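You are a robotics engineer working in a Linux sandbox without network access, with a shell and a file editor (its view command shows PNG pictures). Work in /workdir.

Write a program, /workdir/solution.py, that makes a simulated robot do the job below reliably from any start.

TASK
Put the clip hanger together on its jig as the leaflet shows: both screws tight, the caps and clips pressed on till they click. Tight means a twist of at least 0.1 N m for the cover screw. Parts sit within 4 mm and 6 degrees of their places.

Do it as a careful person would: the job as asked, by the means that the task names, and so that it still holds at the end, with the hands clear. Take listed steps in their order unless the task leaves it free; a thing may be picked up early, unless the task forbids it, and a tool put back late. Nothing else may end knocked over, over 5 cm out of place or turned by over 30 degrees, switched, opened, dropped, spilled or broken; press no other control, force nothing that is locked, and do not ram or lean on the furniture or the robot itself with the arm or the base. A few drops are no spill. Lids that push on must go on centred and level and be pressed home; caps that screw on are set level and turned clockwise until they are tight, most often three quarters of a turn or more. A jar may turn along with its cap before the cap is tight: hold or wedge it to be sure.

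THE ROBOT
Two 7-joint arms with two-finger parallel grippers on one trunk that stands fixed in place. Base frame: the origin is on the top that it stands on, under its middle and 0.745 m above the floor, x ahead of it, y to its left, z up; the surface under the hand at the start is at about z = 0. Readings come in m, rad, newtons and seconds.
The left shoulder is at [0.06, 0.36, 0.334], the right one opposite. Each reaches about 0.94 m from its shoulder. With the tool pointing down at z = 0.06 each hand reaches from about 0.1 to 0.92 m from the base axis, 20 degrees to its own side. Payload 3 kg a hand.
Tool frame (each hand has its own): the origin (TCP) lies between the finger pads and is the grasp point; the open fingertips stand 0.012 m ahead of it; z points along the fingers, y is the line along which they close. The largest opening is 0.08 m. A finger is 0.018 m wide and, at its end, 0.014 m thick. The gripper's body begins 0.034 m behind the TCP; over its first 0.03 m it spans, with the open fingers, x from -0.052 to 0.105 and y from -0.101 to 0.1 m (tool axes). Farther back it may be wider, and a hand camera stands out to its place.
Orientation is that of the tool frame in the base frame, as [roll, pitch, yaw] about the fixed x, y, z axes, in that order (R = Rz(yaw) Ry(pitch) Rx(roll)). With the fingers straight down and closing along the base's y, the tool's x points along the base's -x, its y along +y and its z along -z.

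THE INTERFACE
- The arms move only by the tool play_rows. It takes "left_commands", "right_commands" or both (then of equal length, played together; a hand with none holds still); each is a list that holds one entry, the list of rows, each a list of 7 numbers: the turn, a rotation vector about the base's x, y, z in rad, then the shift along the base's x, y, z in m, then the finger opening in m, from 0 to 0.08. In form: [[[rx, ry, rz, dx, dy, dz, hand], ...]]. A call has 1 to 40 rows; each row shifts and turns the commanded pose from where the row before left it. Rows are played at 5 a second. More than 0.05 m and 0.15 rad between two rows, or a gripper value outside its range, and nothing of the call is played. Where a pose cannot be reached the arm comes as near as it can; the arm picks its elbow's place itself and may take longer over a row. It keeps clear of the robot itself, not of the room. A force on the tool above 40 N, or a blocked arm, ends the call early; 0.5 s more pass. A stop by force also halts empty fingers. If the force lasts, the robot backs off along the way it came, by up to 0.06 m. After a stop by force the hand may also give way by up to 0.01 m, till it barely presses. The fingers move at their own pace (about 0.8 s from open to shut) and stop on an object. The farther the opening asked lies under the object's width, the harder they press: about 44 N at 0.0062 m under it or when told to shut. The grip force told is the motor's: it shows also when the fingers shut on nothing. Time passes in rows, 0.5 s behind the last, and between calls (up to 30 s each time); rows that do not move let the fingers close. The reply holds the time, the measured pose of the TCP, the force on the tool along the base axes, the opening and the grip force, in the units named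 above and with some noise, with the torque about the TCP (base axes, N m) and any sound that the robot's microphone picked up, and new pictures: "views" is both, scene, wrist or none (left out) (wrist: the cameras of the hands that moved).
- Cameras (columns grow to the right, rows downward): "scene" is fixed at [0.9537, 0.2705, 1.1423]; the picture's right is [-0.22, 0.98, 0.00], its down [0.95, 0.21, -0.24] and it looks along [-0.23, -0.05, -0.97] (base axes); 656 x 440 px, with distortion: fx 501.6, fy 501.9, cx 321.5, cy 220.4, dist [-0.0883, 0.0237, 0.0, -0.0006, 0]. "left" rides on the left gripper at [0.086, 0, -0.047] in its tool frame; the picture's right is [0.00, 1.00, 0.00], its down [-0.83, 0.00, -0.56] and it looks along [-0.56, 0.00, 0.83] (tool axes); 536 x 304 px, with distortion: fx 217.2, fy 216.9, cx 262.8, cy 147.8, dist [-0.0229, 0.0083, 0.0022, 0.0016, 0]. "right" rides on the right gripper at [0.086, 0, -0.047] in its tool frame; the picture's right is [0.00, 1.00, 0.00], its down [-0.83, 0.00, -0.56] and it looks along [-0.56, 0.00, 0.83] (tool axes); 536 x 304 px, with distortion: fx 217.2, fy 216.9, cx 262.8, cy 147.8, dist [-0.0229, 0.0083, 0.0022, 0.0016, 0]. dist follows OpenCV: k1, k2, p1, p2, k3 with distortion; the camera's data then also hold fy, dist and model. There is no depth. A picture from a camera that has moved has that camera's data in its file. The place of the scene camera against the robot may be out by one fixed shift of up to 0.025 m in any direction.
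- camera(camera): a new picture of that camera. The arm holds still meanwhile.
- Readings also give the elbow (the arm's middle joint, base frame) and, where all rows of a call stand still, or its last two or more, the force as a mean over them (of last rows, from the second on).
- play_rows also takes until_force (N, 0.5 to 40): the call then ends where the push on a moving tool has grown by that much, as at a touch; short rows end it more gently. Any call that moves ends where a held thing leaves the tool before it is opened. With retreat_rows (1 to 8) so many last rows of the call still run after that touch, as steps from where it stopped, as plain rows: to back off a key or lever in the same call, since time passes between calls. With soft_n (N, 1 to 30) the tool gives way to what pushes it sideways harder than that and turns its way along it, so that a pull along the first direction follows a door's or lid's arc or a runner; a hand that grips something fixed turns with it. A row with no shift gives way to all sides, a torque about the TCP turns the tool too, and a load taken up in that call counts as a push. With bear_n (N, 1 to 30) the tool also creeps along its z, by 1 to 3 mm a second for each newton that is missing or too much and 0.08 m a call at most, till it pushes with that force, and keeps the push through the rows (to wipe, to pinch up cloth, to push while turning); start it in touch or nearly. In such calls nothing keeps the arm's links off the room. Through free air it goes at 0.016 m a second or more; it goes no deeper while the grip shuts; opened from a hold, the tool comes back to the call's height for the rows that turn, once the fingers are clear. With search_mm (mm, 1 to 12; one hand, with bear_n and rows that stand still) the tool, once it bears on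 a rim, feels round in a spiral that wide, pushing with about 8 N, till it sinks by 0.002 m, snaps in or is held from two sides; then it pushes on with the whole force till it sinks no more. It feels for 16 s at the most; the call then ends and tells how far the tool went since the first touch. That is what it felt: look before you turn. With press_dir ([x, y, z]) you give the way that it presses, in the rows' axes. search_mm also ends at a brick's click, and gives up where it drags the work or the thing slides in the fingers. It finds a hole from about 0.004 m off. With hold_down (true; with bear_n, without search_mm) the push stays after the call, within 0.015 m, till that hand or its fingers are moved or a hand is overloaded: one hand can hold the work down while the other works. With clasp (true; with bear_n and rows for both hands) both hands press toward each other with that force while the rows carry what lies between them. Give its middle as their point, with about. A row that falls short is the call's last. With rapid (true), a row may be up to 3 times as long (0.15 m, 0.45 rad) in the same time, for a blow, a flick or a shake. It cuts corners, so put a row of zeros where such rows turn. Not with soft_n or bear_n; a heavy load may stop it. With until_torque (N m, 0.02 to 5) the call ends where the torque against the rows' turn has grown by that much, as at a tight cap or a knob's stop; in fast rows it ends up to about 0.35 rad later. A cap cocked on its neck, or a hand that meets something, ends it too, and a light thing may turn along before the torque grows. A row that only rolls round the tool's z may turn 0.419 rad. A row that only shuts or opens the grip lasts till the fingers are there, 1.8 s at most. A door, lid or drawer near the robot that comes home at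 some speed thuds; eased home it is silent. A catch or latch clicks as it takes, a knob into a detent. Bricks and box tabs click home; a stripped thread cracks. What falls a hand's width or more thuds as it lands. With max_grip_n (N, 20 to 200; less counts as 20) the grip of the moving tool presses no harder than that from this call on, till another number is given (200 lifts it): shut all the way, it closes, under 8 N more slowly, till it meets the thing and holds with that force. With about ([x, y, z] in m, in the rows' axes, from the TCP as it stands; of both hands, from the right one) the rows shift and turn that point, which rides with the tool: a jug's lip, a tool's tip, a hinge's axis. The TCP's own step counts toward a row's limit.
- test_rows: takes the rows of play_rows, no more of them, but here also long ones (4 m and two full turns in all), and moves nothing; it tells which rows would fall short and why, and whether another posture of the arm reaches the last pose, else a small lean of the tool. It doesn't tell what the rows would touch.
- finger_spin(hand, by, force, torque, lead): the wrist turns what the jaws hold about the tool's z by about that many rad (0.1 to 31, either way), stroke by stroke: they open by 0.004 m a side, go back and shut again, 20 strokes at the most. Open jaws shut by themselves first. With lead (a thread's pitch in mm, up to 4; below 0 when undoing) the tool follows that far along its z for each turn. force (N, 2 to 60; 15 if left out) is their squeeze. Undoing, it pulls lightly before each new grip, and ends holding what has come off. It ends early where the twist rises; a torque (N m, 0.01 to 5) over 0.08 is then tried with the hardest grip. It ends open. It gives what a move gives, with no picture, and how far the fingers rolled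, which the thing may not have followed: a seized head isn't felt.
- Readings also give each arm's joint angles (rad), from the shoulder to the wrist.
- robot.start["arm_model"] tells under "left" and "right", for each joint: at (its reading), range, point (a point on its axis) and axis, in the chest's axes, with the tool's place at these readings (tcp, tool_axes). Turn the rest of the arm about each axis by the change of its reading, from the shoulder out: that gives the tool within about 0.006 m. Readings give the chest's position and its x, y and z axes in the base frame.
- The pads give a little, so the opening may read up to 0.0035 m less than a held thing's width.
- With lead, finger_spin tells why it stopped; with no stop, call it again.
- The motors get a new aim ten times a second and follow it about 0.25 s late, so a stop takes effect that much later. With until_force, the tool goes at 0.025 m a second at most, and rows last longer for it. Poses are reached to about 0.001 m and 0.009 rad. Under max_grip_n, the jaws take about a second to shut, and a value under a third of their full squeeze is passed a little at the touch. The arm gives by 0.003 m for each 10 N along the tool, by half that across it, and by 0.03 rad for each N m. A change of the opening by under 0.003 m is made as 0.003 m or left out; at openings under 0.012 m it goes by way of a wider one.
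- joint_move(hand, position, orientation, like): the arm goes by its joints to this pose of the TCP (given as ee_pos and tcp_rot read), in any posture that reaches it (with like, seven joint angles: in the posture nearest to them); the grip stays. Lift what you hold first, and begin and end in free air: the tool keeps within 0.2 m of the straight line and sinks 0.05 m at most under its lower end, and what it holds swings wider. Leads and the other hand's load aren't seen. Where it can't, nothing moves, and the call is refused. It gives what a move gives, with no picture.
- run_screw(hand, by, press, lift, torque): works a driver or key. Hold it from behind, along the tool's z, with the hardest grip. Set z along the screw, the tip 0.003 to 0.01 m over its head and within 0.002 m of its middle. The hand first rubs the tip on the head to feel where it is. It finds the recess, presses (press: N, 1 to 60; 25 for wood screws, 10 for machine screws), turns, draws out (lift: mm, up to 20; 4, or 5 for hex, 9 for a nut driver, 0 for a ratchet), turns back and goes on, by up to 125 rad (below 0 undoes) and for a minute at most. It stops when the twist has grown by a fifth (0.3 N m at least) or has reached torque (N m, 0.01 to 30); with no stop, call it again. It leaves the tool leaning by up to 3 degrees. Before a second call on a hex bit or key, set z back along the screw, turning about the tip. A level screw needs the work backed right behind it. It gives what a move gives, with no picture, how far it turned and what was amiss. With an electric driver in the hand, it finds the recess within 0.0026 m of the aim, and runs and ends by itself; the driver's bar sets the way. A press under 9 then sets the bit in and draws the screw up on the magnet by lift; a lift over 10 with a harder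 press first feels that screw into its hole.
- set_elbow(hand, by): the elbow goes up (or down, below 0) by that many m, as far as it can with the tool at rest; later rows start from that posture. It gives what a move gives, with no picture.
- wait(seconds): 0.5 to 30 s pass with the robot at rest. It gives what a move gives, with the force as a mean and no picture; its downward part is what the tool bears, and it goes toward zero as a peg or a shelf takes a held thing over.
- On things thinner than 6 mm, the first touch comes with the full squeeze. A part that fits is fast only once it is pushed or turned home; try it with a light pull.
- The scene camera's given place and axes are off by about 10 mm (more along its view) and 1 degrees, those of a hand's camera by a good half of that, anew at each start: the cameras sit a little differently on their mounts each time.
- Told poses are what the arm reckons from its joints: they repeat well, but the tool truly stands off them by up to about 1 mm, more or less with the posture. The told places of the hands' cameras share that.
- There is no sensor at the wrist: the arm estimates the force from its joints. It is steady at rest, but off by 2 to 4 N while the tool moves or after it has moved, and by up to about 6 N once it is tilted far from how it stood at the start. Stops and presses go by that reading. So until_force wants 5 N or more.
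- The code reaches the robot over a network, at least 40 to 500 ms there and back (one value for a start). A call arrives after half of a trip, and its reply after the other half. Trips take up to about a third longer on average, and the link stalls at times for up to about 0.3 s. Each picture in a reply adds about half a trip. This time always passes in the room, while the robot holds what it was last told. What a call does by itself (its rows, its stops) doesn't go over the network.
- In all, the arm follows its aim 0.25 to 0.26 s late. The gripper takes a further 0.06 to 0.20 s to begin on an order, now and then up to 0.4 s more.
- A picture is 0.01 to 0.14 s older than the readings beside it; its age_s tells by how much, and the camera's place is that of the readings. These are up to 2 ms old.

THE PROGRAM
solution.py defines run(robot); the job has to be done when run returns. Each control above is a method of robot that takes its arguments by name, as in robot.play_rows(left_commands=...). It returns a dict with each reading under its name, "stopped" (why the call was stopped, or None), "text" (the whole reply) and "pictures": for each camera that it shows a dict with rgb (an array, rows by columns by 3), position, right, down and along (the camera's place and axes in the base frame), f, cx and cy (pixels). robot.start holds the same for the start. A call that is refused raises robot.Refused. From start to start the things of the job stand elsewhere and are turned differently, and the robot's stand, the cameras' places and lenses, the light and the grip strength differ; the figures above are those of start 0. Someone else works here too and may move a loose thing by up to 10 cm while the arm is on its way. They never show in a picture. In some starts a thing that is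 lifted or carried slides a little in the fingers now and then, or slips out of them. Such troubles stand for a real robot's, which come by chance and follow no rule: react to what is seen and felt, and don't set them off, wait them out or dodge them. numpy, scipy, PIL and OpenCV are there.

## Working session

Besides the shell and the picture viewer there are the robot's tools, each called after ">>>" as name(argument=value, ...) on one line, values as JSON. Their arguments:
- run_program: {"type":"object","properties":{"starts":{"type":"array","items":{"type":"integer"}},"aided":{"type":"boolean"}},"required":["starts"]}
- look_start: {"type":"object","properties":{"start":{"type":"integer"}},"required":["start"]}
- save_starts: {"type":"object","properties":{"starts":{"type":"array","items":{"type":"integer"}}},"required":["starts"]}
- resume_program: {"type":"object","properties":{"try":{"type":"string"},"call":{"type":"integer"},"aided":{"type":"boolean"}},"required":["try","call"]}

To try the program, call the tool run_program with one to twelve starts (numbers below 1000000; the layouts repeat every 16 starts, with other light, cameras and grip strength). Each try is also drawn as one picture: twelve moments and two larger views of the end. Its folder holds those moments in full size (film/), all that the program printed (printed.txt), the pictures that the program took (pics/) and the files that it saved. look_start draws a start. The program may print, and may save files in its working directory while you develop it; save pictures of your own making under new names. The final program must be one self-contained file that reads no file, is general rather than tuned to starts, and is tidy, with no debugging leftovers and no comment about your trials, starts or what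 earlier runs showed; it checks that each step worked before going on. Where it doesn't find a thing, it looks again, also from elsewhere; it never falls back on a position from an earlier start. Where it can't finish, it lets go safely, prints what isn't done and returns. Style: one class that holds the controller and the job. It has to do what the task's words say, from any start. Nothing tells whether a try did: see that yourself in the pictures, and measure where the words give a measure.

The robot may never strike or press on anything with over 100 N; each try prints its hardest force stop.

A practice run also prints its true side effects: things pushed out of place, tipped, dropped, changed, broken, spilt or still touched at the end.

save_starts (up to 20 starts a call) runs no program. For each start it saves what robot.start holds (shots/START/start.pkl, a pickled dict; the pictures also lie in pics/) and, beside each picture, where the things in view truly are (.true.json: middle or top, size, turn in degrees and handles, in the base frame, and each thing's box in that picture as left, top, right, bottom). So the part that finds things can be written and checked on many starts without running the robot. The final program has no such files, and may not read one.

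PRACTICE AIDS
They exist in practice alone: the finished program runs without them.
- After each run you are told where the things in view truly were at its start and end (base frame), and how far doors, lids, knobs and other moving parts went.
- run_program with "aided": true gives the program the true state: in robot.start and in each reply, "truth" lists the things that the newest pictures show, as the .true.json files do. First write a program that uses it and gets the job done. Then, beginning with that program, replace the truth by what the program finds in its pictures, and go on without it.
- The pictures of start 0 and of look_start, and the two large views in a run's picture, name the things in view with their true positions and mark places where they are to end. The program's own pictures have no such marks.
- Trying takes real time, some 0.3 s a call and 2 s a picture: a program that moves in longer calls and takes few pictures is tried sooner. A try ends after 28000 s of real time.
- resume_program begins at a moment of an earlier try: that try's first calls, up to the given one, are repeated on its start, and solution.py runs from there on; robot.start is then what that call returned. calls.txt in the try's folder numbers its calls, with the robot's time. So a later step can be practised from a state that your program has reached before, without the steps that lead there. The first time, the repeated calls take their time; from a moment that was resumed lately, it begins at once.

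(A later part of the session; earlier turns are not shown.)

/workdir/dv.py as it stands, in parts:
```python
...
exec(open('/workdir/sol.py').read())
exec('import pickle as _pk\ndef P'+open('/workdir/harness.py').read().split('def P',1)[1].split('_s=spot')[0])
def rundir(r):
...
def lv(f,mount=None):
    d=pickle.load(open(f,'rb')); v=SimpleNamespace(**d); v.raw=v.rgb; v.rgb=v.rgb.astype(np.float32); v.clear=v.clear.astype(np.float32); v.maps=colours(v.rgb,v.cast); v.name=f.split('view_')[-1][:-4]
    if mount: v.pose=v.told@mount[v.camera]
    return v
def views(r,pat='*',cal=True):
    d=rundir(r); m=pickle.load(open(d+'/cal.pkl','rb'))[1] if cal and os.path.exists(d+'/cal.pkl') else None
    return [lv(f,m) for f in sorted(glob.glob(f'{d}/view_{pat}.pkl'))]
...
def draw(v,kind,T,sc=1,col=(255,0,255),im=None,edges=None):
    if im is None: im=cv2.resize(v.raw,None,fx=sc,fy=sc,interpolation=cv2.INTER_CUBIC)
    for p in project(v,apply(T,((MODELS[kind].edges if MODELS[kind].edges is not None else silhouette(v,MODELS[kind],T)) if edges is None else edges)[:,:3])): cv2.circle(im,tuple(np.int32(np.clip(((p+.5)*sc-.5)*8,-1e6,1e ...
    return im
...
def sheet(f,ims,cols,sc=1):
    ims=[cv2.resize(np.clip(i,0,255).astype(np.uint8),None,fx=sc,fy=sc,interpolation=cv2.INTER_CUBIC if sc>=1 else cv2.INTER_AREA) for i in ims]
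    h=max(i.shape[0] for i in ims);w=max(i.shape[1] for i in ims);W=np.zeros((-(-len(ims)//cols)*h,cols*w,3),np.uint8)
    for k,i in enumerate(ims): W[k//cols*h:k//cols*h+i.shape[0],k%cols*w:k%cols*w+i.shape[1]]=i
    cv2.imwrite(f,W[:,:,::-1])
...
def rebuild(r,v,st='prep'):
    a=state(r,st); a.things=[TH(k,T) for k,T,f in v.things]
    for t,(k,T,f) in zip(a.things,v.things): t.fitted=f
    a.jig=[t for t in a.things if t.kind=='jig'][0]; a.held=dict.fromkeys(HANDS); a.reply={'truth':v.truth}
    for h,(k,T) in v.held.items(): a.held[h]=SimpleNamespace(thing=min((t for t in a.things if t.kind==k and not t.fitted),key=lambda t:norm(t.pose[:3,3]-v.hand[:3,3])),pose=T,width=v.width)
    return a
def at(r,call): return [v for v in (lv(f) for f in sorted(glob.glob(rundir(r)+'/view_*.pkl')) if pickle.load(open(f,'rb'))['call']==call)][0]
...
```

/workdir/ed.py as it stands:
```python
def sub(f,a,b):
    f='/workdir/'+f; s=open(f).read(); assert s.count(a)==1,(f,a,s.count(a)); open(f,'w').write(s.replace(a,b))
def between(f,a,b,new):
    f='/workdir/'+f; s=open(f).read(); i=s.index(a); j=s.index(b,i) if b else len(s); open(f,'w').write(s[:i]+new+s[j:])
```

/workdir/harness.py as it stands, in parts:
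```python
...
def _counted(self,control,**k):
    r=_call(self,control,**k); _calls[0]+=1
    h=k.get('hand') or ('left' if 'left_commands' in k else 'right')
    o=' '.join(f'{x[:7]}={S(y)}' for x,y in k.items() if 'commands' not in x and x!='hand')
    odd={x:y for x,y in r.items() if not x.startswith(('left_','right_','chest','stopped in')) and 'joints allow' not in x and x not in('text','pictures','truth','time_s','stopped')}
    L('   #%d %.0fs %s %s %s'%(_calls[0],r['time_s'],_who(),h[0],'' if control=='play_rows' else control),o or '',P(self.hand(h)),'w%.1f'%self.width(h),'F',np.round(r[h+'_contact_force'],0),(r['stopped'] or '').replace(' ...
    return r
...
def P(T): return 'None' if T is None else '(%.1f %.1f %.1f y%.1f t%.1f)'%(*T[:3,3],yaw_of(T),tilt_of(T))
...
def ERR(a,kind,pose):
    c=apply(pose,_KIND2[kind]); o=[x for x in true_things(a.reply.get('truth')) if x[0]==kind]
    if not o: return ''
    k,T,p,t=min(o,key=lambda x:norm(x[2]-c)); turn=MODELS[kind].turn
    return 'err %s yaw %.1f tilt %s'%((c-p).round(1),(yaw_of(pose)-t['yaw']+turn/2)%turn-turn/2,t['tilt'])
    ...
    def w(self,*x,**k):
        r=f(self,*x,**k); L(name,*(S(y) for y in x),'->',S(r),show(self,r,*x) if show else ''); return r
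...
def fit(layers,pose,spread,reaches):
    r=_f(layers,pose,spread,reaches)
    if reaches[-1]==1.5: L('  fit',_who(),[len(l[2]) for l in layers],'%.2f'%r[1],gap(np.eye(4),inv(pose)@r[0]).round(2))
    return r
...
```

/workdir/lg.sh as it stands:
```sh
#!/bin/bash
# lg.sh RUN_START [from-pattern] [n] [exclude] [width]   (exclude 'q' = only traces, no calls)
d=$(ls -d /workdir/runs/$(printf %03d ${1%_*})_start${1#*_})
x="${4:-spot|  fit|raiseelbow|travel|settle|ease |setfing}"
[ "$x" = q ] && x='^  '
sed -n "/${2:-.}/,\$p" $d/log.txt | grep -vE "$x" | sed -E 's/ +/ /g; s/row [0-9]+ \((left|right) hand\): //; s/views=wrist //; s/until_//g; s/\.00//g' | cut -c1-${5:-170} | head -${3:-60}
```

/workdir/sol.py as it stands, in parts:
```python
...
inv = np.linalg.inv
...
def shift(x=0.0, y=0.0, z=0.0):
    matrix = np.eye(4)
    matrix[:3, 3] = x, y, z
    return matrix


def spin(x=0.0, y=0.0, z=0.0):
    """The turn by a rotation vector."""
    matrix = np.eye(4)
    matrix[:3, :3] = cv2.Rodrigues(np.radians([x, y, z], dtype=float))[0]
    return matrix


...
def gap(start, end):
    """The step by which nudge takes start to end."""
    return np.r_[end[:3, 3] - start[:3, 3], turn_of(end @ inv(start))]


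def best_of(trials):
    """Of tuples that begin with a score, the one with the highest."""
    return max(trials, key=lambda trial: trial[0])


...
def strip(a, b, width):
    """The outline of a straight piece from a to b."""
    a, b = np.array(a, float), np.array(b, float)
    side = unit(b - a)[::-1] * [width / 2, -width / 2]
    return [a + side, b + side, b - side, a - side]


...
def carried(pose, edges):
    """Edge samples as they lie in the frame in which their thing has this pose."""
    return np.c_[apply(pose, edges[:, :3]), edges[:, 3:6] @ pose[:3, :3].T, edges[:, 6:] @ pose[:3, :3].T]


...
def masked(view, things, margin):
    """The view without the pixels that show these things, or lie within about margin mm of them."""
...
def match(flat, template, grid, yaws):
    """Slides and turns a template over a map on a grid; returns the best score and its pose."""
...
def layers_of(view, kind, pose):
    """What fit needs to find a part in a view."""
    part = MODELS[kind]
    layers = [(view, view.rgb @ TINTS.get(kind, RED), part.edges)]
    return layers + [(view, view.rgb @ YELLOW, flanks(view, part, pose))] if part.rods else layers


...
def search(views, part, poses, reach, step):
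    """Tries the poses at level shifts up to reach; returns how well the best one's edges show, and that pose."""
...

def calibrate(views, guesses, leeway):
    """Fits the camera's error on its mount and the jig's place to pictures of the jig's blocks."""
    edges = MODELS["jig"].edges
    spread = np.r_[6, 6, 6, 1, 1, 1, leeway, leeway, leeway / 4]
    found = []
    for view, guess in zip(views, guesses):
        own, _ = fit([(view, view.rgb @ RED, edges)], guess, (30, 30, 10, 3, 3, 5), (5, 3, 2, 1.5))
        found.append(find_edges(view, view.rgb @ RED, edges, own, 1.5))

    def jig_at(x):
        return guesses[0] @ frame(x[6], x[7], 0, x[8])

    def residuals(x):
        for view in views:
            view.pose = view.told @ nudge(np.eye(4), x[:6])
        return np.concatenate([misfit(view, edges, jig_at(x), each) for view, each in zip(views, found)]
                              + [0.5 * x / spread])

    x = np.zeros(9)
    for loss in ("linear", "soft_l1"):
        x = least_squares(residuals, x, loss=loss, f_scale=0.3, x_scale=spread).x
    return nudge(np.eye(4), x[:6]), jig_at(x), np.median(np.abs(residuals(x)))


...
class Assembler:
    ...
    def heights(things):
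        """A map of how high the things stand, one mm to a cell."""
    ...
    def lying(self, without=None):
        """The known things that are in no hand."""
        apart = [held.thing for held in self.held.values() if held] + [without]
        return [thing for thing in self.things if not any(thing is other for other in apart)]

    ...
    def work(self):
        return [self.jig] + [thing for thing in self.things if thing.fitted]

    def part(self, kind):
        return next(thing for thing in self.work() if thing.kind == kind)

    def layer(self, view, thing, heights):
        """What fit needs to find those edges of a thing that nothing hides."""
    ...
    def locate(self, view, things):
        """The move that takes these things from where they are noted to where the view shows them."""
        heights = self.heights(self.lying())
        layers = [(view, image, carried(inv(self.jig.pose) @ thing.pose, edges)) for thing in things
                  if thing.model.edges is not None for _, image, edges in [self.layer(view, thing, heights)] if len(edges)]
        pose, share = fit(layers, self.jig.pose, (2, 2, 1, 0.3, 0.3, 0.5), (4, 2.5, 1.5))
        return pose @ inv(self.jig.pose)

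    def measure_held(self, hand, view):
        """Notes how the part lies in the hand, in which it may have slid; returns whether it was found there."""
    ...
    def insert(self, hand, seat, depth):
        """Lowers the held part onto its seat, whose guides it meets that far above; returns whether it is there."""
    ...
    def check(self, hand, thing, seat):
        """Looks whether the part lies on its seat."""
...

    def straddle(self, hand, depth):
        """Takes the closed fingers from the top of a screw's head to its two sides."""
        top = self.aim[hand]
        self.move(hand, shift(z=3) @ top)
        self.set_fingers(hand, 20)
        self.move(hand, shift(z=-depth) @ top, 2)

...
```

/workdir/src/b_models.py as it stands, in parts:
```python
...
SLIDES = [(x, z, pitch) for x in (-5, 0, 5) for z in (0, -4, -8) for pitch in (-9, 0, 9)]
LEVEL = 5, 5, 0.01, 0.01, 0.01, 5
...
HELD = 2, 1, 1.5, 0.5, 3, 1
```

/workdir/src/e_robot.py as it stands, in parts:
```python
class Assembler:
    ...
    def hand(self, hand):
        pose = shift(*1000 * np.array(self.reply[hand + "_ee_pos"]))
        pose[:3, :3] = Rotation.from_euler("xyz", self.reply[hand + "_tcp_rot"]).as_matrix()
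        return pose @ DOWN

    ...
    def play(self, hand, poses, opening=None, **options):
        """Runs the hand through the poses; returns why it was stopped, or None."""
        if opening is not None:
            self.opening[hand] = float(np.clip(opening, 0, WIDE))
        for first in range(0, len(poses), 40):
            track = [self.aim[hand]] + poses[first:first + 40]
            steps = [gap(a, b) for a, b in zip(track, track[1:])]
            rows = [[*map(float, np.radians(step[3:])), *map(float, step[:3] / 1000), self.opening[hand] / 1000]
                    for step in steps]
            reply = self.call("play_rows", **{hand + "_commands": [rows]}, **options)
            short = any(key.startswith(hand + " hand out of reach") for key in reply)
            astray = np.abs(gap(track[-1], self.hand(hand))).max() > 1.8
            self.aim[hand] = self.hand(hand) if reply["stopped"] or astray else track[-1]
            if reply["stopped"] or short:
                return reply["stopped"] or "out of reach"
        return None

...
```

```bash
cd /workdir && python3 - <<'EOF'
import sys; sys.path.insert(0,'/workdir')
from ed import *
sub('harness.py',"x not in('text','pictures','truth','time_s','stopped')}","x not in('text','pictures','truth','time_s','stopped','stops so far') and not x.startswith('hardest')}")
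EOF
sed -i "s/s\/\\\\.00\/\/g'/s\/\\\\.00\/\/g; s\/, approached as far as the arm can\/\/; s\/.(stops so far|hardest press)[^}]*\/\/'/" lg.sh; cat lg.sh | tail -1; for s in 208 209 210 211 212 213 214 215; do echo "== $s"; grep -E "leant|meet the|stretched|joint . at" runs/033_start$s/log.txt | sed -E 's/ +/ /g; s/, approached as far as the arm can//; s/F \[[^]]*\]//; s/.stops so far.*//; s/hand out of reach//' | cut -c1-210 | head -5; done; grep -c "out of reach" runs/033*/log.txt
```

```text
sed -n "/${2:-.}/,\$p" $d/log.txt | grep -vE "$x" | sed -E 's/ +/ /g; s/row [0-9]+ \((left|right) hand\): //; s/views=wrist //; s/until_//g; s/\.00//g; s/, approached as far as the arm can//; s/.(stops so far|hardest press)[^}]*//' | cut -c1-${5:-170} | head -${3:-60}
== 208
== 209
== 210
== 211
 #242 632s pick l until_f=8 (604.4 -107.7 22.8 y26.7 t44.9) w25.5  row 8 (left hand): the arm was blocked (upper arm on something outside) {'the left upper arm leant on something, up to 39 N': '', 'hardest pres
 #243 632s ease l (605.8 -107.8 25.3 y26.7 t44.8) w25.5  {'the left upper arm leant on something, up to 30 N': '', 'hardest press of base, trunk or arm so far': '39 N', 
 #244 633s pick l (601.0 -105.9 43.0 y27.0 t45.1) w25.5  {'the left upper arm leant on something, up to 23 N': '', 'hardest press of base, trunk or arm so far': '39 N', 
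 #357 974s pick l until_f=8 (666.4 -14.7 54.6 y-148.5 t44.7) w25.1  row 3 (left hand): the arm was blocked {'the left forearm leant on something, up to 19 N': '', 'hardest press of base, trunk or arm so far': '
 #366 989s pick l until_f=8 (667.9 -14.1 51.2 y-149.3 t45.0) w25.1  row 4 (left hand): the arm was blocked {'the left forearm leant on something, up to 16 N': '', 'hardest press of base, trunk or arm so far': '
== 212
 #567 1676s pick l (755.9 193.3 91.0 y-83.9 t35.8) w28.1  {'left ': 'row 1 (row 1: the arm is stretched; short by 0.003 m and 0.087 rad)'}
 #568 1676s pick l until_f=8 (754.7 193.7 90.8 y-83.9 t36.2) w28.1  {'left ': 'row 1 (row 1: the arm is stretched; short by 0.004 m and 0.052 rad)'}
 #572 1680s pick l (754.0 193.8 90.6 y-83.7 t36.5) w28.1  {'left ': 'row 1 (row 1: the arm is stretched; short by 0.004 m and 0.105 rad)'}
== 213
== 214
 #273 731s travel l (666.6 37.6 58.6 y-128.2 t34.7) w9.5  row 16 (left hand): the arm was blocked (forearm on something outside) {'the left forearm leant on something, up to 13 N': '', 
 #352 1044s travel l (697.4 193.7 65.1 y99.1 t0.2) w0.0  {'left ': 'row 4 (row 4: joint 7 at its end (1 is at the shoulder); short by 0.008 m and 0.087 rad)', 
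 #353 1044s settle l (697.3 193.5 65.4 y98.6 t0.2) w0.0  {'left ': 'row 1 (row 1: joint 7 at its end (1 is at the shoulder); short by 0.002 m and 0.122 rad)', 
 #354 1045s settle l (697.3 193.4 65.3 y98.6 t0.3) w0.0  {'left ': 'row 1 (row 1: joint 7 at its end (1 is at the shoulder); short by 0.002 m and 0.122 rad)', 
 #359 1058s travel l (697.1 193.5 66.3 y98.6 t0.3) w0.0  {'left ': 'row 2 (row 2: joint 7 at its end (1 is at the shoulder); short by 0.001 m and 0.122 rad)', 
== 215
 #286 893s pick l (841.3 3.3 47.3 y-158.5 t29.9) w30.8  {'left ': 'row 3 (row 3: the arm is stretched; short by 0.003 m and 0.035 rad)', 'the left upper arm leant on something, up to 6 N': ''}
 #287 894s pick l until_f=8 (839.5 2.6 41.0 y-157.9 t30.0) w30.8  {'left ': 'row 3 (row 3: the arm is stretched; short by 0.004 m and 0.0 rad)'}
 #289 896s pick l (839.3 2.8 41.8 y-157.5 t30.0) w30.8  {'left ': 'row 1 (row 1: the arm is stretched; short by 0.005 m and 0.035 rad)'}
runs/033_start208/log.txt:8
runs/033_start209/log.txt:18
runs/033_start210/log.txt:8
runs/033_start211/log.txt:34
runs/033_start212/log.txt:54
runs/033_start213/log.txt:87
runs/033_start214/log.txt:149
runs/033_start215/log.txt:38
```

```bash
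cd /workdir && cat > t13.py <<'EOF'
exec(open('dv.py').read())
ims=[]
for r,c in(('33_211',514),('33_211',533),('33_212',461)):
    v=at(r,c); a=rebuild(r,v); t=a.part('bar'); seat=t.pose.copy()
    a.look_on_jig=lambda *x,**k:[v]
    print(a.check('left',t,seat),P(seat),P(t.pose),ERR(a,'bar',t.pose))
    t.pose=seat; t.fitted=True; l=a.layer(v,t,a.heights(a.lying()))
    for sp in(LEVEL,(2,2,1,1,1,2)):
        pose,share=fit([l],t.pose,sp,(4,2.5,1.5)); print('  ',round(share,2),len(l[2]),gap(np.eye(4),inv(seat)@pose).round(1))
    if c!=533: ims.append(draw(v,'bar',seat,1.5,edges=l[2]))
ims.append(draw(at('33_212',450),'bar',v.hand@np.eye(4),1.5,edges=np.zeros((1,9))))
sheet('v/a.png',ims,1)
EOF
python3 t13.py
```

```text
False (725.8 170.2 30.0 y89.8 t0.0) (724.9 169.7 30.2 y89.7 t0.2) err [-0.5 -0.3 -0.4] yaw -0.3 tilt 4
   0.58 111 [-0.1  0.8  0.  -0.   0.  -0.1]
   0.56 111 [-0.1  0.7 -0.   0.1  0.  -0. ]
False (724.7 170.3 30.0 y89.9 t0.0) (722.8 171.1 30.8 y90.3 t0.1) err [-1.7  1.1  0.3] yaw 0.3 tilt 7
   0.49 114 [ 1.4  1.4  0.   0.  -0.   0.3]
   0.53 114 [0.1 1.1 1.1 4.4 0.  0.2]
False (725.1 168.8 30.0 y89.9 t0.0) (721.7 174.8 29.8 y90.8 t16.2) err [-21.2  18.   -1.5] yaw -0.2 tilt 90
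   0.16 112 [ 0.6  2.7 -0.   0.  -0.  -0. ]
   0.22 112 [-0.8  3.3  0.2  0.1  0.2  0.2]
```

View /workdir/v/a.png

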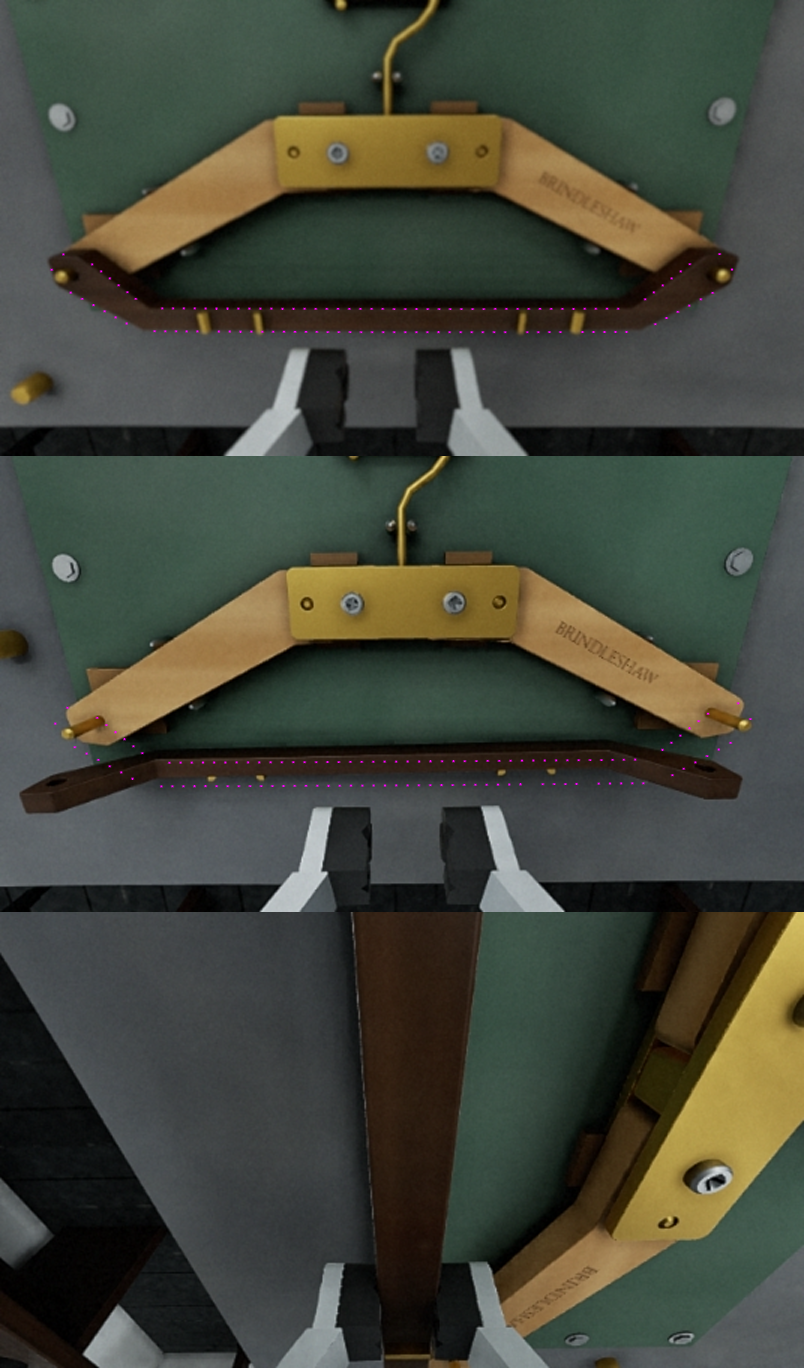

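```bash
cd /workdir && for s in 211 212 213 214 215; do tail -1 runs/033_start$s/log.txt; done; cat > ls.sh <<'EOF'
#!/bin/bash
# ls.sh RUN_START from to : one short token per call
d=$(ls -d /workdir/runs/$(printf %03d ${1%_*})_start${1#*_})
python3 - $d/log.txt $2 $3 <<'P'
import sys,re
o=[];last=None
for l in open(sys.argv[1]):
    m=re.match(r'\s+#(\d+) \d+s (\w+) (\w) .*?\((\S+) (\S+) (\S+) y(\S+) t(\S+)\) w(\S+) F \[.*?\](.*)',l)
    if not m or not int(sys.argv[2])<=int(m[1])<=int(sys.argv[3]): continue
    if m[2] in('travel','raiseelbow','settle','ease','setfingers','aimat','liftoff','straddle','park') and not re.search('blocked|left the|above',m[10]): continue
    k=m[2]+m[3]; t='%d,%d,%.1f/%d/%d'%tuple(float(m[i]) for i in range(4,9))+('!'+re.sub(r'row \d+ \(\w+ hand\): ','',m[10]).strip()[:22] if m[10].strip() else '')
    if k==last:
        if m[2] in('survey','press','tighten','calibrate'): continue
        o.append(t)
    else: o.append('| #%s %s %s'%(m[1],k,t))
    last=k
print(' '.join(o))
P
EOF
chmod +x ls.sh; ./ls.sh 33_214 210 420
```

```text
END prep 73/209 yoke 108/312 hook 144/393 rightarm 164/435 leftarm 185/483 cover 221/566 screw1 310/862 screw2 441/1234 tight 493/1325
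END prep 75/219 yoke 109/321 hook 147/412 rightarm 168/456 leftarm 201/526 cover 221/563 screw1 292/836 screw2 374/1130 tight 425/1224
END prep 74/232 yoke 109/341 hook 144/429 rightarm 165/477 leftarm 201/573 cover 220/616 screw1 388/1173 screw2 462/1466 tight 513/1559 bar 534/1620 cap1 569/1688 cap2 595/1749 clip1 872/2515
END prep 77/215 yoke 110/323 hook 131/369 rightarm 151/411 leftarm 171/459 cover 209/546
END prep 72/226 yoke 106/335 hook 144/430 rightarm 165/477 leftarm 186/530 cover 206/574 screw1 281/875
| #212 inspectr 701,-366,56.2/0/19 | #214 findagainr 664,-366,201.3/0/19 | #216 inspectr 702,-365,55.7/0/19 | #218 pickr 668,-366,57.1/-173/0 668,-365,41.8/-178/0 667,-365,12.4/-178/0 | #224 putdownr 671,-14,24.1/-150/0!TOUCH | #227 letgor 671,-14,54.5/-150/0 | #232 inspectl 675,-53,40.2/-90/20 | #234 pickl 668,-19,73.4/-152/44 668,-20,58.4/-153/45 668,-18,27.0/-153/44 | #240 insertl 663,198,59.9/-59/29 | #244 lowerl 663,198,56.0/-60/29!TOUCH | #246 feell 660,203,52.1/-60/29!SANK {'the left tool w 663,204,51.7/-60/28!SANK {'the left tool w | #248 insertl 662,199,60.2/-60/28 663,201,60.9/-60/29 | #256 lowerl 662,200,54.4/-60/29!TOUCH | #258 feell 659,201,51.2/-61/29!SANK {'the left tool w 664,199,51.1/-60/29!SANK {'the left tool w | #260 insertl 661,201,60.5/-60/29 662,201,60.8/-59/29 | #268 lowerl 661,200,50.7/-60/28!TOUCH | #270 feell 658,199,50.9/-60/29!SANK {'the left tool w 663,198,50.7/-60/29!SANK {'the left tool w | #272 insertl 662,200,60.9/-60/28 | #273 travell 666,37,58.6/-128/34!the arm was blocked (f | #276 putdownl 667,-17,26.9/-149/44!TOUCH {'stops so far': | #279 letgol 667,-16,57.1/-149/44!{'stops so far': 1} | #281 inspectl 675,-51,39.8/-90/20!{'stops so far': 1} | #283 pickl 668,-16,72.5/-149/44!{'stops so far': 1} 669,-17,57.3/-151/44!{'stops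 so far': 1} 668,-17,27.0/-151/44!{'stops so far': 1} | #289 insertl 663,198,60.3/-60/29!{'stops so far': 1} | #293 lowerl 663,199,55.4/-60/29!TOUCH {'stops so far': | #295 feell 659,200,51.9/-61/29!SANK {'the left tool w 664,201,51.7/-60/29!SANK {'the left tool w | #297 insertl 663,199,60.7/-59/28!{'stops so far': 1} 663,200,61.5/-59/28!{'stops so far': 1} | #305 lowerl 662,200,51.3/-60/28!TOUCH {'stops so far': | #307 feell 659,199,51.5/-60/29!SANK {'the left tool w 661,200,51.3/-59/29!SANK {'the left tool w | #309 insertl 661,200,60.2/-60/29!{'stops so far': 1} 661,201,60.9/-60/28!{'stops so far': 1} | #316 lowerl 662,200,51.1/-60/28!TOUCH {'stops so far': | #318 feell 658,199,51.3/-60/29!SANK {'the left tool w 662,201,50.9/-59/28!SANK {'the left tool w | #321 letgol 662,202,81.3/-59/28!{'stops so far': 1} | #325 lowerl 666,192,47.7/-15/0!TOUCH {'stops so far': 667,192,56.9/-15/0!TOUCH {'stops so far': | #338 rundownl 665,192,53.6/-88/0!{'stops so far': 1, 'f | #343 lowerl 666,192,54.8/-15/0!TOUCH {'stops so far': | #348 rundownl 665,193,51.0/117/0!{'stops so far': 1, 'f | #355 lowerl 697,193,49.4/98/0!TOUCH {'stops so far': | #357 rundownl 697,192,62.1/98/0!{'stops so far': 1} | #360 inspectl 697,193,66.2/98/0!{'stops so far': 1} | #363 findagainl 697,193,76.5/98/0!{'stops so far': 1} 695,194,96.8/98/0!{'stops so far': 1} | #369 surveyl 695,194,102.8/98/0!{'stops so far': 1} | #389 surveyr 738,28,176.4/0/0!{'stops so far': 1} | #413 surveyl 670,177,156.8/91/8!{'stops so far': '3, t
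```

```bash
cd /workdir && sed -i "s/    m=re.match(r'/    l=re.sub(r\"'stops so far[^}]*|\\\\{'the (left|right) tool went.*\",'',l).replace('{}','')\n    m=re.match(r'/" ls.sh && ./ls.sh 33_215 282 400; echo; ./ls.sh 33_213 221 388
```

```text
| #283 inspectl 807,4,56.5/-174/20 | #285 pickl 843,3,60.2/-170/30 841,3,47.3/-158/29!{'left hand out of rea 839,2,41.0/-157/30!{'left hand out of rea 839,2,41.8/-157/30!{'left hand out of rea | #291 inspectl 811,-1,56.9/-174/20 | #293 pickl 842,1,60.2/165/30 841,2,45.6/163/30 842,3,15.6/163/30 | #298 putdownl 676,-13,27.3/-90/30!TOUCH | #301 letgol 676,-12,58.1/-90/30 | #304 inspectl 675,-51,40.5/-90/19 | #306 pickl 672,-6,69.2/179/0 | #309 inspectr 696,4,72.0/29/10 | #311 pickr 675,-4,68.4/175/0 674,-5,53.8/-178/0 674,-5,24.5/-178/0 | #317 putdownr 674,-10,24.9/-149/0!TOUCH | #320 letgor 673,-11,55.0/-149/0 | #325 inspectl 673,-49,39.6/-90/19 | #327 pickl 668,-15,72.5/-150/45 668,-15,57.4/-150/45 668,-15,27.0/-150/45 | #333 insertl 661,154,59.3/-60/28 | #337 lowerl 661,152,50.2/-61/28!TOUCH | #339 feell 659,151,50.4/-61/29!SANK 665,150,50.3/-60/28!SANK | #341 insertl 661,151,60.2/-61/28 662,152,60.2/-60/29 | #348 lowerl 663,152,52.9/-60/29!TOUCH | #350 feell 661,148,50.3/-61/29 661,151,50.1/-61/29 | #353 letgol 661,152,75.6/-60/29 | #358 lowerl 666,144,47.4/-19/0!TOUCH 667,145,58.3/-19/0!TOUCH | #371 rundownl 665,148,54.1/151/0!{'fingers rolled': 19. | #378 lowerl 666,144,58.3/-19/0!TOUCH | #383 rundownl 665,146,54.9/-59/0!the force on the tool  | #389 lowerl 666,145,57.2/-19/0!TOUCH | #394 rundownl 665,146,55.9/151/0

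| #223 inspectr 853,-167,44.6/13/10 | #225 pickr 837,-170,59.3/84/9 837,-170,44.2/74/9 836,-171,14.3/74/9 | #230 putdownr 670,-12,25.8/-150/9!TOUCH | #233 letgor 670,-12,55.9/-149/9 | #238 inspectl 674,-48,37.7/-90/19 | #240 pickl 669,-16,72.4/-152/45 669,-14,57.8/-148/45 670,-15,27.4/-148/45 | #246 insertl 661,201,58.6/-60/28 | #250 lowerl 661,201,50.3/-60/29!TOUCH | #252 feell 658,201,50.4/-60/29!SANK 662,199,50.2/-58/29!the force on the tool  | #254 insertl 661,201,59.5/-60/28 662,201,59.8/-60/28 | #261 lowerl 662,201,52.8/-60/28!TOUCH | #263 feell 664,199,50.4/-59/28!SANK 662,201,50.3/-60/29!SANK | #265 insertl 660,201,59.1/-60/29 662,200,59.3/-60/28 | #273 lowerl 661,202,53.1/-60/29!TOUCH | #275 feell 657,200,50.5/-61/29!SANK 662,202,50.4/-60/29!SANK | #277 insertl 661,202,58.9/-60/29 | #280 putdownl 669,-13,27.0/-150/45!TOUCH | #283 letgol 668,-13,58.4/-150/45 | #286 inspectl 675,-49,40.9/-90/19 | #288 pickl 669,-15,72.6/-149/44 668,-15,57.5/-148/45 669,-15,27.4/-148/45 | #294 insertl 662,202,59.6/-60/29 | #298 lowerl 662,202,50.4/-60/29!TOUCH | #300 feell 659,199,50.4/-61/29!SANK 663,201,50.3/-60/29!SANK | #302 insertl 662,202,60.4/-60/28 662,202,60.0/-60/29 | #310 lowerl 662,202,54.1/-60/29!TOUCH | #312 feell 664,199,50.3/-61/28!SANK 659,201,50.4/-62/29!SANK | #314 insertl 662,202,60.4/-60/29 661,199,60.2/-60/29 | #322 lowerl 661,199,50.2/-60/29!TOUCH | #324 feell 658,199,50.4/-60/29!SANK 662,201,50.4/-59/29!SANK | #326 insertl 661,200,60.2/-60/29 | #328 putdownl 666,-15,27.0/-150/45!TOUCH | #331 letgol 666,-15,58.2/-150/45 | #334 inspectl 674,-52,40.3/-90/19 | #336 pickl 668,-17,72.9/-149/45 668,-17,57.8/-149/45 667,-17,27.6/-149/45 | #342 insertl 661,201,62.2/-60/29 | #346 lowerl 662,201,50.3/-60/29!TOUCH | #349 letgol 662,202,79.9/-60/29 | #354 lowerl 665,194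,47.3/-15/0!TOUCH 666,194,56.4/-15/0!TOUCH | #367 rundownl 664,194,50.8/154/0 | #374 lowerl 665,193,53.4/-15/0!TOUCH | #379 rundownl 664,193,48.8/-172/0!the twist at the wrist | #386 lowerl 665,194,51.6/-14/0!TOUCH | #388 rundownl 665,194,64.3/-15/0
```

```bash
cd /workdir && ./ls.sh 33_213 596 960
```

```text
| #599 inspectl 743,645,59.5/104/0 | #602 pickl 748,630,62.2/-72/0 748,630,48.2/-72/0 748,629,16.6/-72/0 | #608 insertl 761,246,70.9/90/28 | #612 lowerl 764,245,56.5/90/28!TOUCH | #614 feell 764,241,52.9/89/28 | #615 pressl 764,241,52.8/89/28 | #633 letgol 763,240,77.3/90/28 | #636 reviewl 737,212,129.9/0/19 | #639 inspectl 764,232,88.8/-90/0 | #642 pickl 765,249,91.4/-89/11 765,252,80.1/-90/10 765,252,49.2/-90/10 | #649 insertl 761,249,70.2/90/29 | #653 lowerl 762,249,62.0/90/28!TOUCH | #655 feell 759,248,61.9/89/28 758,248,61.9/89/28 | #657 insertl 761,253,64.8/91/29 763,248,70.3/90/28 | #665 lowerl 765,247,61.8/88/28!TOUCH | #667 feell 762,246,61.9/87/28 759,244,62.1/88/28 | #669 insertl 763,248,64.8/88/28 762,249,69.1/90/28 | #677 lowerl 763,249,61.8/89/28!TOUCH | #679 feell 760,248,61.8/88/28 757,248,62.1/88/28 | #681 insertl 762,251,65.1/90/28 | #685 putdownl 620,247,32.0/150/28!TOUCH | #688 letgol 620,247,63.4/150/28 | #691 inspectl 630,242,70.6/-30/0 | #693 pickl 617,251,74.1/-32/0 617,251,59.0/-33/0 617,251,28.1/-32/0 | #699 insertl 761,245,69.2/89/28 | #703 lowerl 762,244,55.7/90/28!TOUCH | #705 feell 763,239,52.1/89/27 | #706 pressl 763,239,52.1/89/27 | #722 letgol 762,239,76.1/89/28 | #725 reviewl 737,213,131.0/0/19 | #727 inspectl 762,235,91.5/-90/0 | #730 findagainl 758,254,237.6/-8/20 760,250,237.8/61/20 | #734 surveyl 771,309,184.7/0/9 | #750 surveyr 738,30,177.4/0/0 | #764 inspectl 592,647,58.6/84/0 | #767 pickl 590,631,62.4/-63/9 589,632,47.7/-63/9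 589,632,16.7/-63/9 | #772 putdownl 594,572,17.0/-60/9!TOUCH | #775 letgol 594,571,47.1/-60/9 | #777 inspectl 605,554,59.9/-60/0 | #780 pickl 597,569,62.0/-60/0 597,570,47.3/-60/0 597,569,16.4/-60/0 | #786 insertl 762,246,70.3/90/29 | #790 lowerl 762,247,68.2/89/28!TOUCH | #792 feell 764,248,67.3/85/29 762,248,66.2/82/29 | #794 insertl 761,249,66.6/90/29 761,247,70.1/90/29 | #802 lowerl 761,246,68.4/90/28!TOUCH | #804 feell 761,248,67.1/86/28!SANK 762,250,66.5/82/28 | #806 insertl 761,250,66.9/90/28 761,248,70.3/90/28 | #814 lowerl 761,247,68.0/90/28!TOUCH | #816 feell 765,255,65.8/89/28 762,256,53.0/90/28!SANK | #818 pressl 762,256,53.0/90/28 | #838 letgol 762,256,81.9/90/28 | #841 reviewl 736,211,129.9/0/20 | #843 inspectl 759,239,90.6/-92/0 | #846 pickl 761,256,93.5/88/8 761,257,79.4/87/5 762,261,49.6/86/5 | #853 insertl 761,259,63.2/89/13 | #857 lowerl 762,258,49.0/89/14!TOUCH | #859 pressl 761,258,49.0/89/14 | #870 letgol 762,259,77.9/88/14 | #872 reviewl 736,212,128.8/0/20 | #875 inspectr 908,-74,76.2/30/39 | #877 findagainr 851,-82,156.0/19/20 911,-38,195.4/179/40 | #883 surveyl 770,309,184.0/0/9 | #898 surveyr 739,29,178.3/0/0 | #911 inspectr 905,-76,74.4/29/40 | #913 findagainr 849,-81,156.0/19/20 909,-37,194.7/179/39 | #919 surveyl 772,311,186.1/0/9 | #934 surveyr 740,29,177.8/0/0 | #948 inspectr 908,-76,74.4/30/40 | #950 findagainr 852,-82,155.9/19/20 920,-71,193.6/-150/40 | #956 surveyl 771,310,186.7/0/10
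```

```bash
cd /workdir && cat > t13.py <<'EOF'
exec(open('dv.py').read())
ims=[]
for r,c in(('33_213',607),('33_213',785),('30_0',None)):
    v=at(r,c) if c else views(r,'*aimat*')[0]; T=v.hand@v.held['left'][1]
    im=draw(v,'clip',T,2); ims.append(im[100:608,136:936])
    a=rebuild(r,v,'prep' if c else 'clips'); print(a.measure_held('left',v),gap(np.eye(4),inv(T)@v.hand@a.held['left'].pose).round(1))
sheet('v/a.png',ims[::2],1)
EOF
python3 t13.py
```

```text
True [-3.7  0.1 -7.1  0.2 28.9 -0.1]
True [-3.4  0.1 -6.9  0.2 28.9 -0.1]
True [ 0.   0.   0.   0.1 -0.3  0.1]
```

View /workdir/v/a.png

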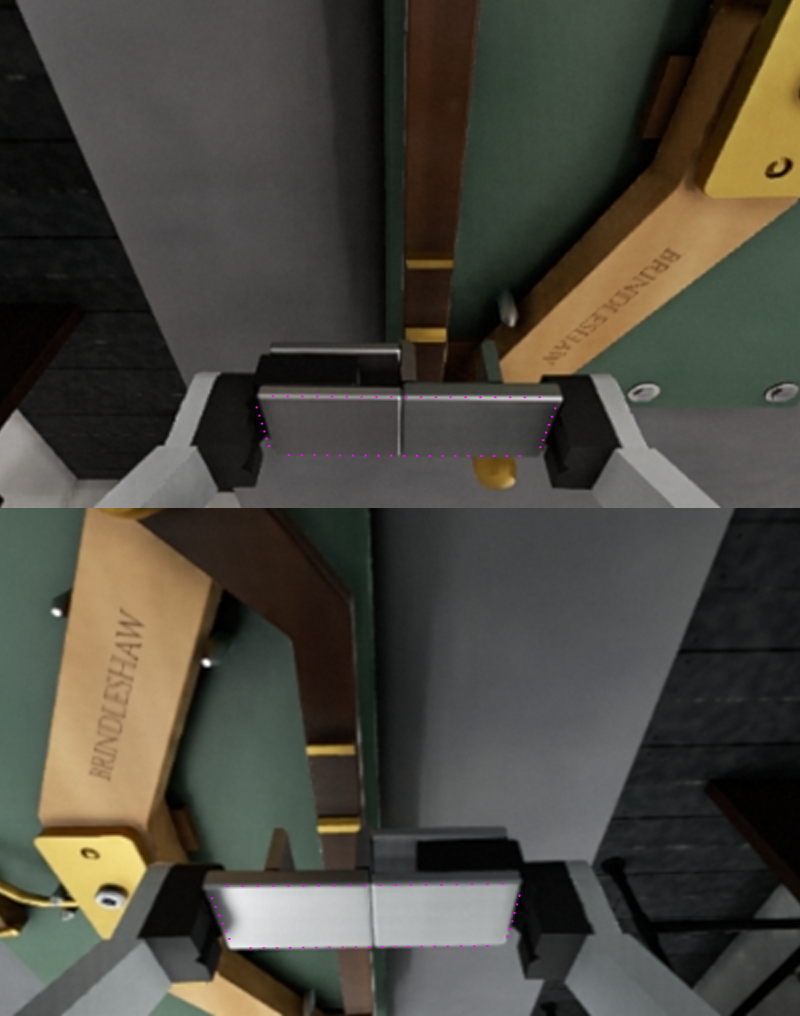

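```bash
cd /workdir && cat > t14.py <<'EOF'
exec(open('dv.py').read())
for d in sorted(glob.glob('runs/033_*'))+sorted(glob.glob('runs/0[12]*_start0')):
    r=d[5:8]+'_'+d.split('start')[1]; lastc=-9; o=[]
    if int(d[5:8])<16: continue
    for f in sorted(glob.glob(d+'/view_*aimat*.pkl')):
        v=lv(f); first=v.call-lastc>9 or v.call-lastc<0; lastc=v.call
        if not first or not getattr(v,'held',None) or v.camera not in v.held: continue
        k,H=v.held[v.camera]
        if k=='screw': continue
        layers=[(v,im,carried(H,e)) for _,im,e in layers_of(v,k,v.hand@H)]
        p0,s0=fit(layers,v.hand,HELD,(4,2,1.5)); g0=gap(np.eye(4),inv(v.hand)@p0)
        t=''
        if s0<0.75:
            tr=[fit(layers,v.hand@shift(x,0,z)@spin(y=p),HELD,(9,5,2.5,1.5))[::-1] for x,z,p in SLIDES]
            s,p=best_of(tr); t='=>%.2f%s'%(s,gap(np.eye(4),inv(v.hand)@p)[[0,2,4]].round(0))
        o.append('%s#%d %.2f%s%s'%(k[:4],v.call,s0,g0[[0,2,4]].round(1) if np.abs(g0[[0,2,4]]).max()>1.2 else '',t))
    if o: print(r,' '.join(o),flush=True)
EOF
time python3 t14.py 2>&1 | sed -E 's/ +/ /g; s/\[ /[/g'
```

```text
033_208 yoke#95 0.92
033_209 yoke#97 0.98[-1.9 0.4 -0.2] hook#134 0.75 righ#160 0.53[-1.9 1.9 0.3]=>0.89[0. 1. -1.] left#180 0.41=>0.84[0. 0. -0.] left#200 0.80[-0.8 1.4 -0.1] left#219 0.78 left#238 0.79[0.3 0.4 -1.6] left#257 0.38=>0.75[-1. -0. -2.]
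033_211 yoke#98 0.95 hook#133 0.78 righ#153 0.83 left#174 0.91 cove#212 0.82 bar#503 0.80 bar#523 0.77[0.4 -1.6 0.4] bar#542 0.79 bar#561 0.74[0.6 -1.8 0.6]=>0.80[-1. -2. 1.] bar#580 0.81[0.1 -2.8 0.9]
033_212 yoke#99 0.90 hook#136 0.76 righ#158 0.83 left#190 0.99 cove#210 0.79 bar#448 0.82
033_213 yoke#98 0.89 hook#134 0.78 righ#154 0.94 left#191 0.95 cove#210 0.85 bar#524 0.83 cap#543 0.86[0.2 0.1 -1.7] cap#581 0.86[-0.2 -0.1 -2.2] clip#607 0.47=>1.00[4. -9. 29.] clip#648 0.58[-0.6 -0.5 -2. ]=>1.00[0. -8. 29.] clip#660 1.00 clip#672 0.99 clip#698 0.50=>1.00[4. -9. 28.] clip#785 0.47=>1.00[4. -9. 29.] clip#797 0.89 clip#809 0.92 clip#852 0.08=>0.60[3. -5. -18.]
033_214 yoke#100 0.81[-0.3 1.7 -0.6] hook#120 0.79 righ#141 0.90 left#160 0.93 cove#198 0.86[0.3 -2.3 -1. ]
033_215 yoke#96 0.96 hook#134 0.83 righ#155 0.97 left#175 0.91 cove#196 0.90
016_0 hook#119 0.78 righ#139 0.86 righ#182 0.87 righ#228 0.88 righ#273 0.89 righ#317 0.88
017_0 righ#149 0.64=>0.90[-0. -0. -0.]
018_0 left#172 0.94
019_0 left#172 0.95
020_0 cove#192 0.88
024_0 bar#431 0.86[0.5 -1.5 0. ] bar#456 0.74[0.5 -0.2 1.4]=>0.75[1. -1. 2.] bar#514 0.63[4.2 -0.1 -11.5]=>0.83[-4. 6. 2.]
027_0 bar#456 0.84[0.3 -2. 0.3]
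028_0 cap#482 0.80
029_0 cap#483 0.80 cap#519 0.81
real	0m11.135s
user	0m11.029s
sys	0m0.163s
```

```bash
cd /workdir && ./lg.sh 33_212 '#444' 9 zzz 120; cat > t13.py <<'EOF'
exec(open('dv.py').read())
for c in(442,448,450):
    v=at('33_212',c); a=rebuild('33_212',v); print(c,P(v.hand),[(x['centre'],x['yaw'],x['tilt']) for x in v.truth if 'bar' in x['name']],[P(t.pose) for t in a.things if t.kind=='bar'],{h:P(T) for h,(k,T) in v.held.items()})
    if v.held:
        a.measure_held('left',v); print(P(a.held['left'].pose),gap(np.eye(4),inv(a.jig.pose)@a.locate(masked(v,[a.held['left'].thing],2),a.work())@a.jig.pose).round(1))
EOF
python3 t13.py
```

```text
 #444 1273s pick l f=8 (580.2 525.2 13.0 y-179.9 t0.3) w28.1 F [ 1. -2. 1.] 
 #445 1274s setfingers l (580.1 525.2 13.1 y-179.9 t0.3) w13.2 F [ 1. -2. 1.] 
 #446 1275s raiseelbow l set_elbow by=0.30 (580.4 524.8 13.2 y-179.9 t0.2) w13.2 F [ 0. -1. 1.] {'left hand out of reach
 #447 1283s travel l (754.4 222.9 85.9 y89.7 t0.3) w13.2 F [-0. -2. -2.] 
 #448 1284s aimat l (754.3 223.0 85.7 y89.6 t0.3) w13.2 F [-0. -2. -2.] 
 #449 1285s insert l (753.7 212.3 66.7 y89.6 t0.2) w13.2 F [-1. -1. -2.] 
 #450 1286s aimat l (753.4 212.6 66.6 y89.6 t0.3) w13.2 F [-1. -1. -2.] 
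 #451 1289s settle l (754.8 211.4 64.5 y89.8 t0.4) w13.2 F [ 0. 0. -0.] 
 #452 1291s settle l (753.5 212.3 65.5 y90.3 t0.2) w13.2 F [ 0. -0. -0.] 
442 (580.4 524.3 58.3 y-179.9 t0.2) [([0.635, 0.51, 0.008], -180.0, 0)] ['(635.0 496.6 -0.0 y-179.8 t0.0)'] {}
448 (754.3 223.0 85.7 y89.6 t0.3) [([0.738, 0.169, 0.08], 90.0, 0)] ['(634.8 496.8 -0.0 y-179.9 t0.0)'] {'left': '(-54.5 28.0 -13.0 y0.0 t0.0)'}
(-44.1 27.6 -13.4 y0.2 t0.2) [-0.   0.2  0.4 -0.4  0.1 -0. ]
450 (753.4 212.6 66.6 y89.6 t0.3) [([0.737, 0.158, 0.061], 90.0, 0)] ['(726.3 179.0 72.5 y89.8 t0.0)'] {'left': '(-44.1 27.6 -13.4 y0.2 t0.2)'}
(-44.1 27.7 -13.7 y0.2 t0.1) [-1.5 -1.6  1.7 -0.8  0.4  0.3]
```

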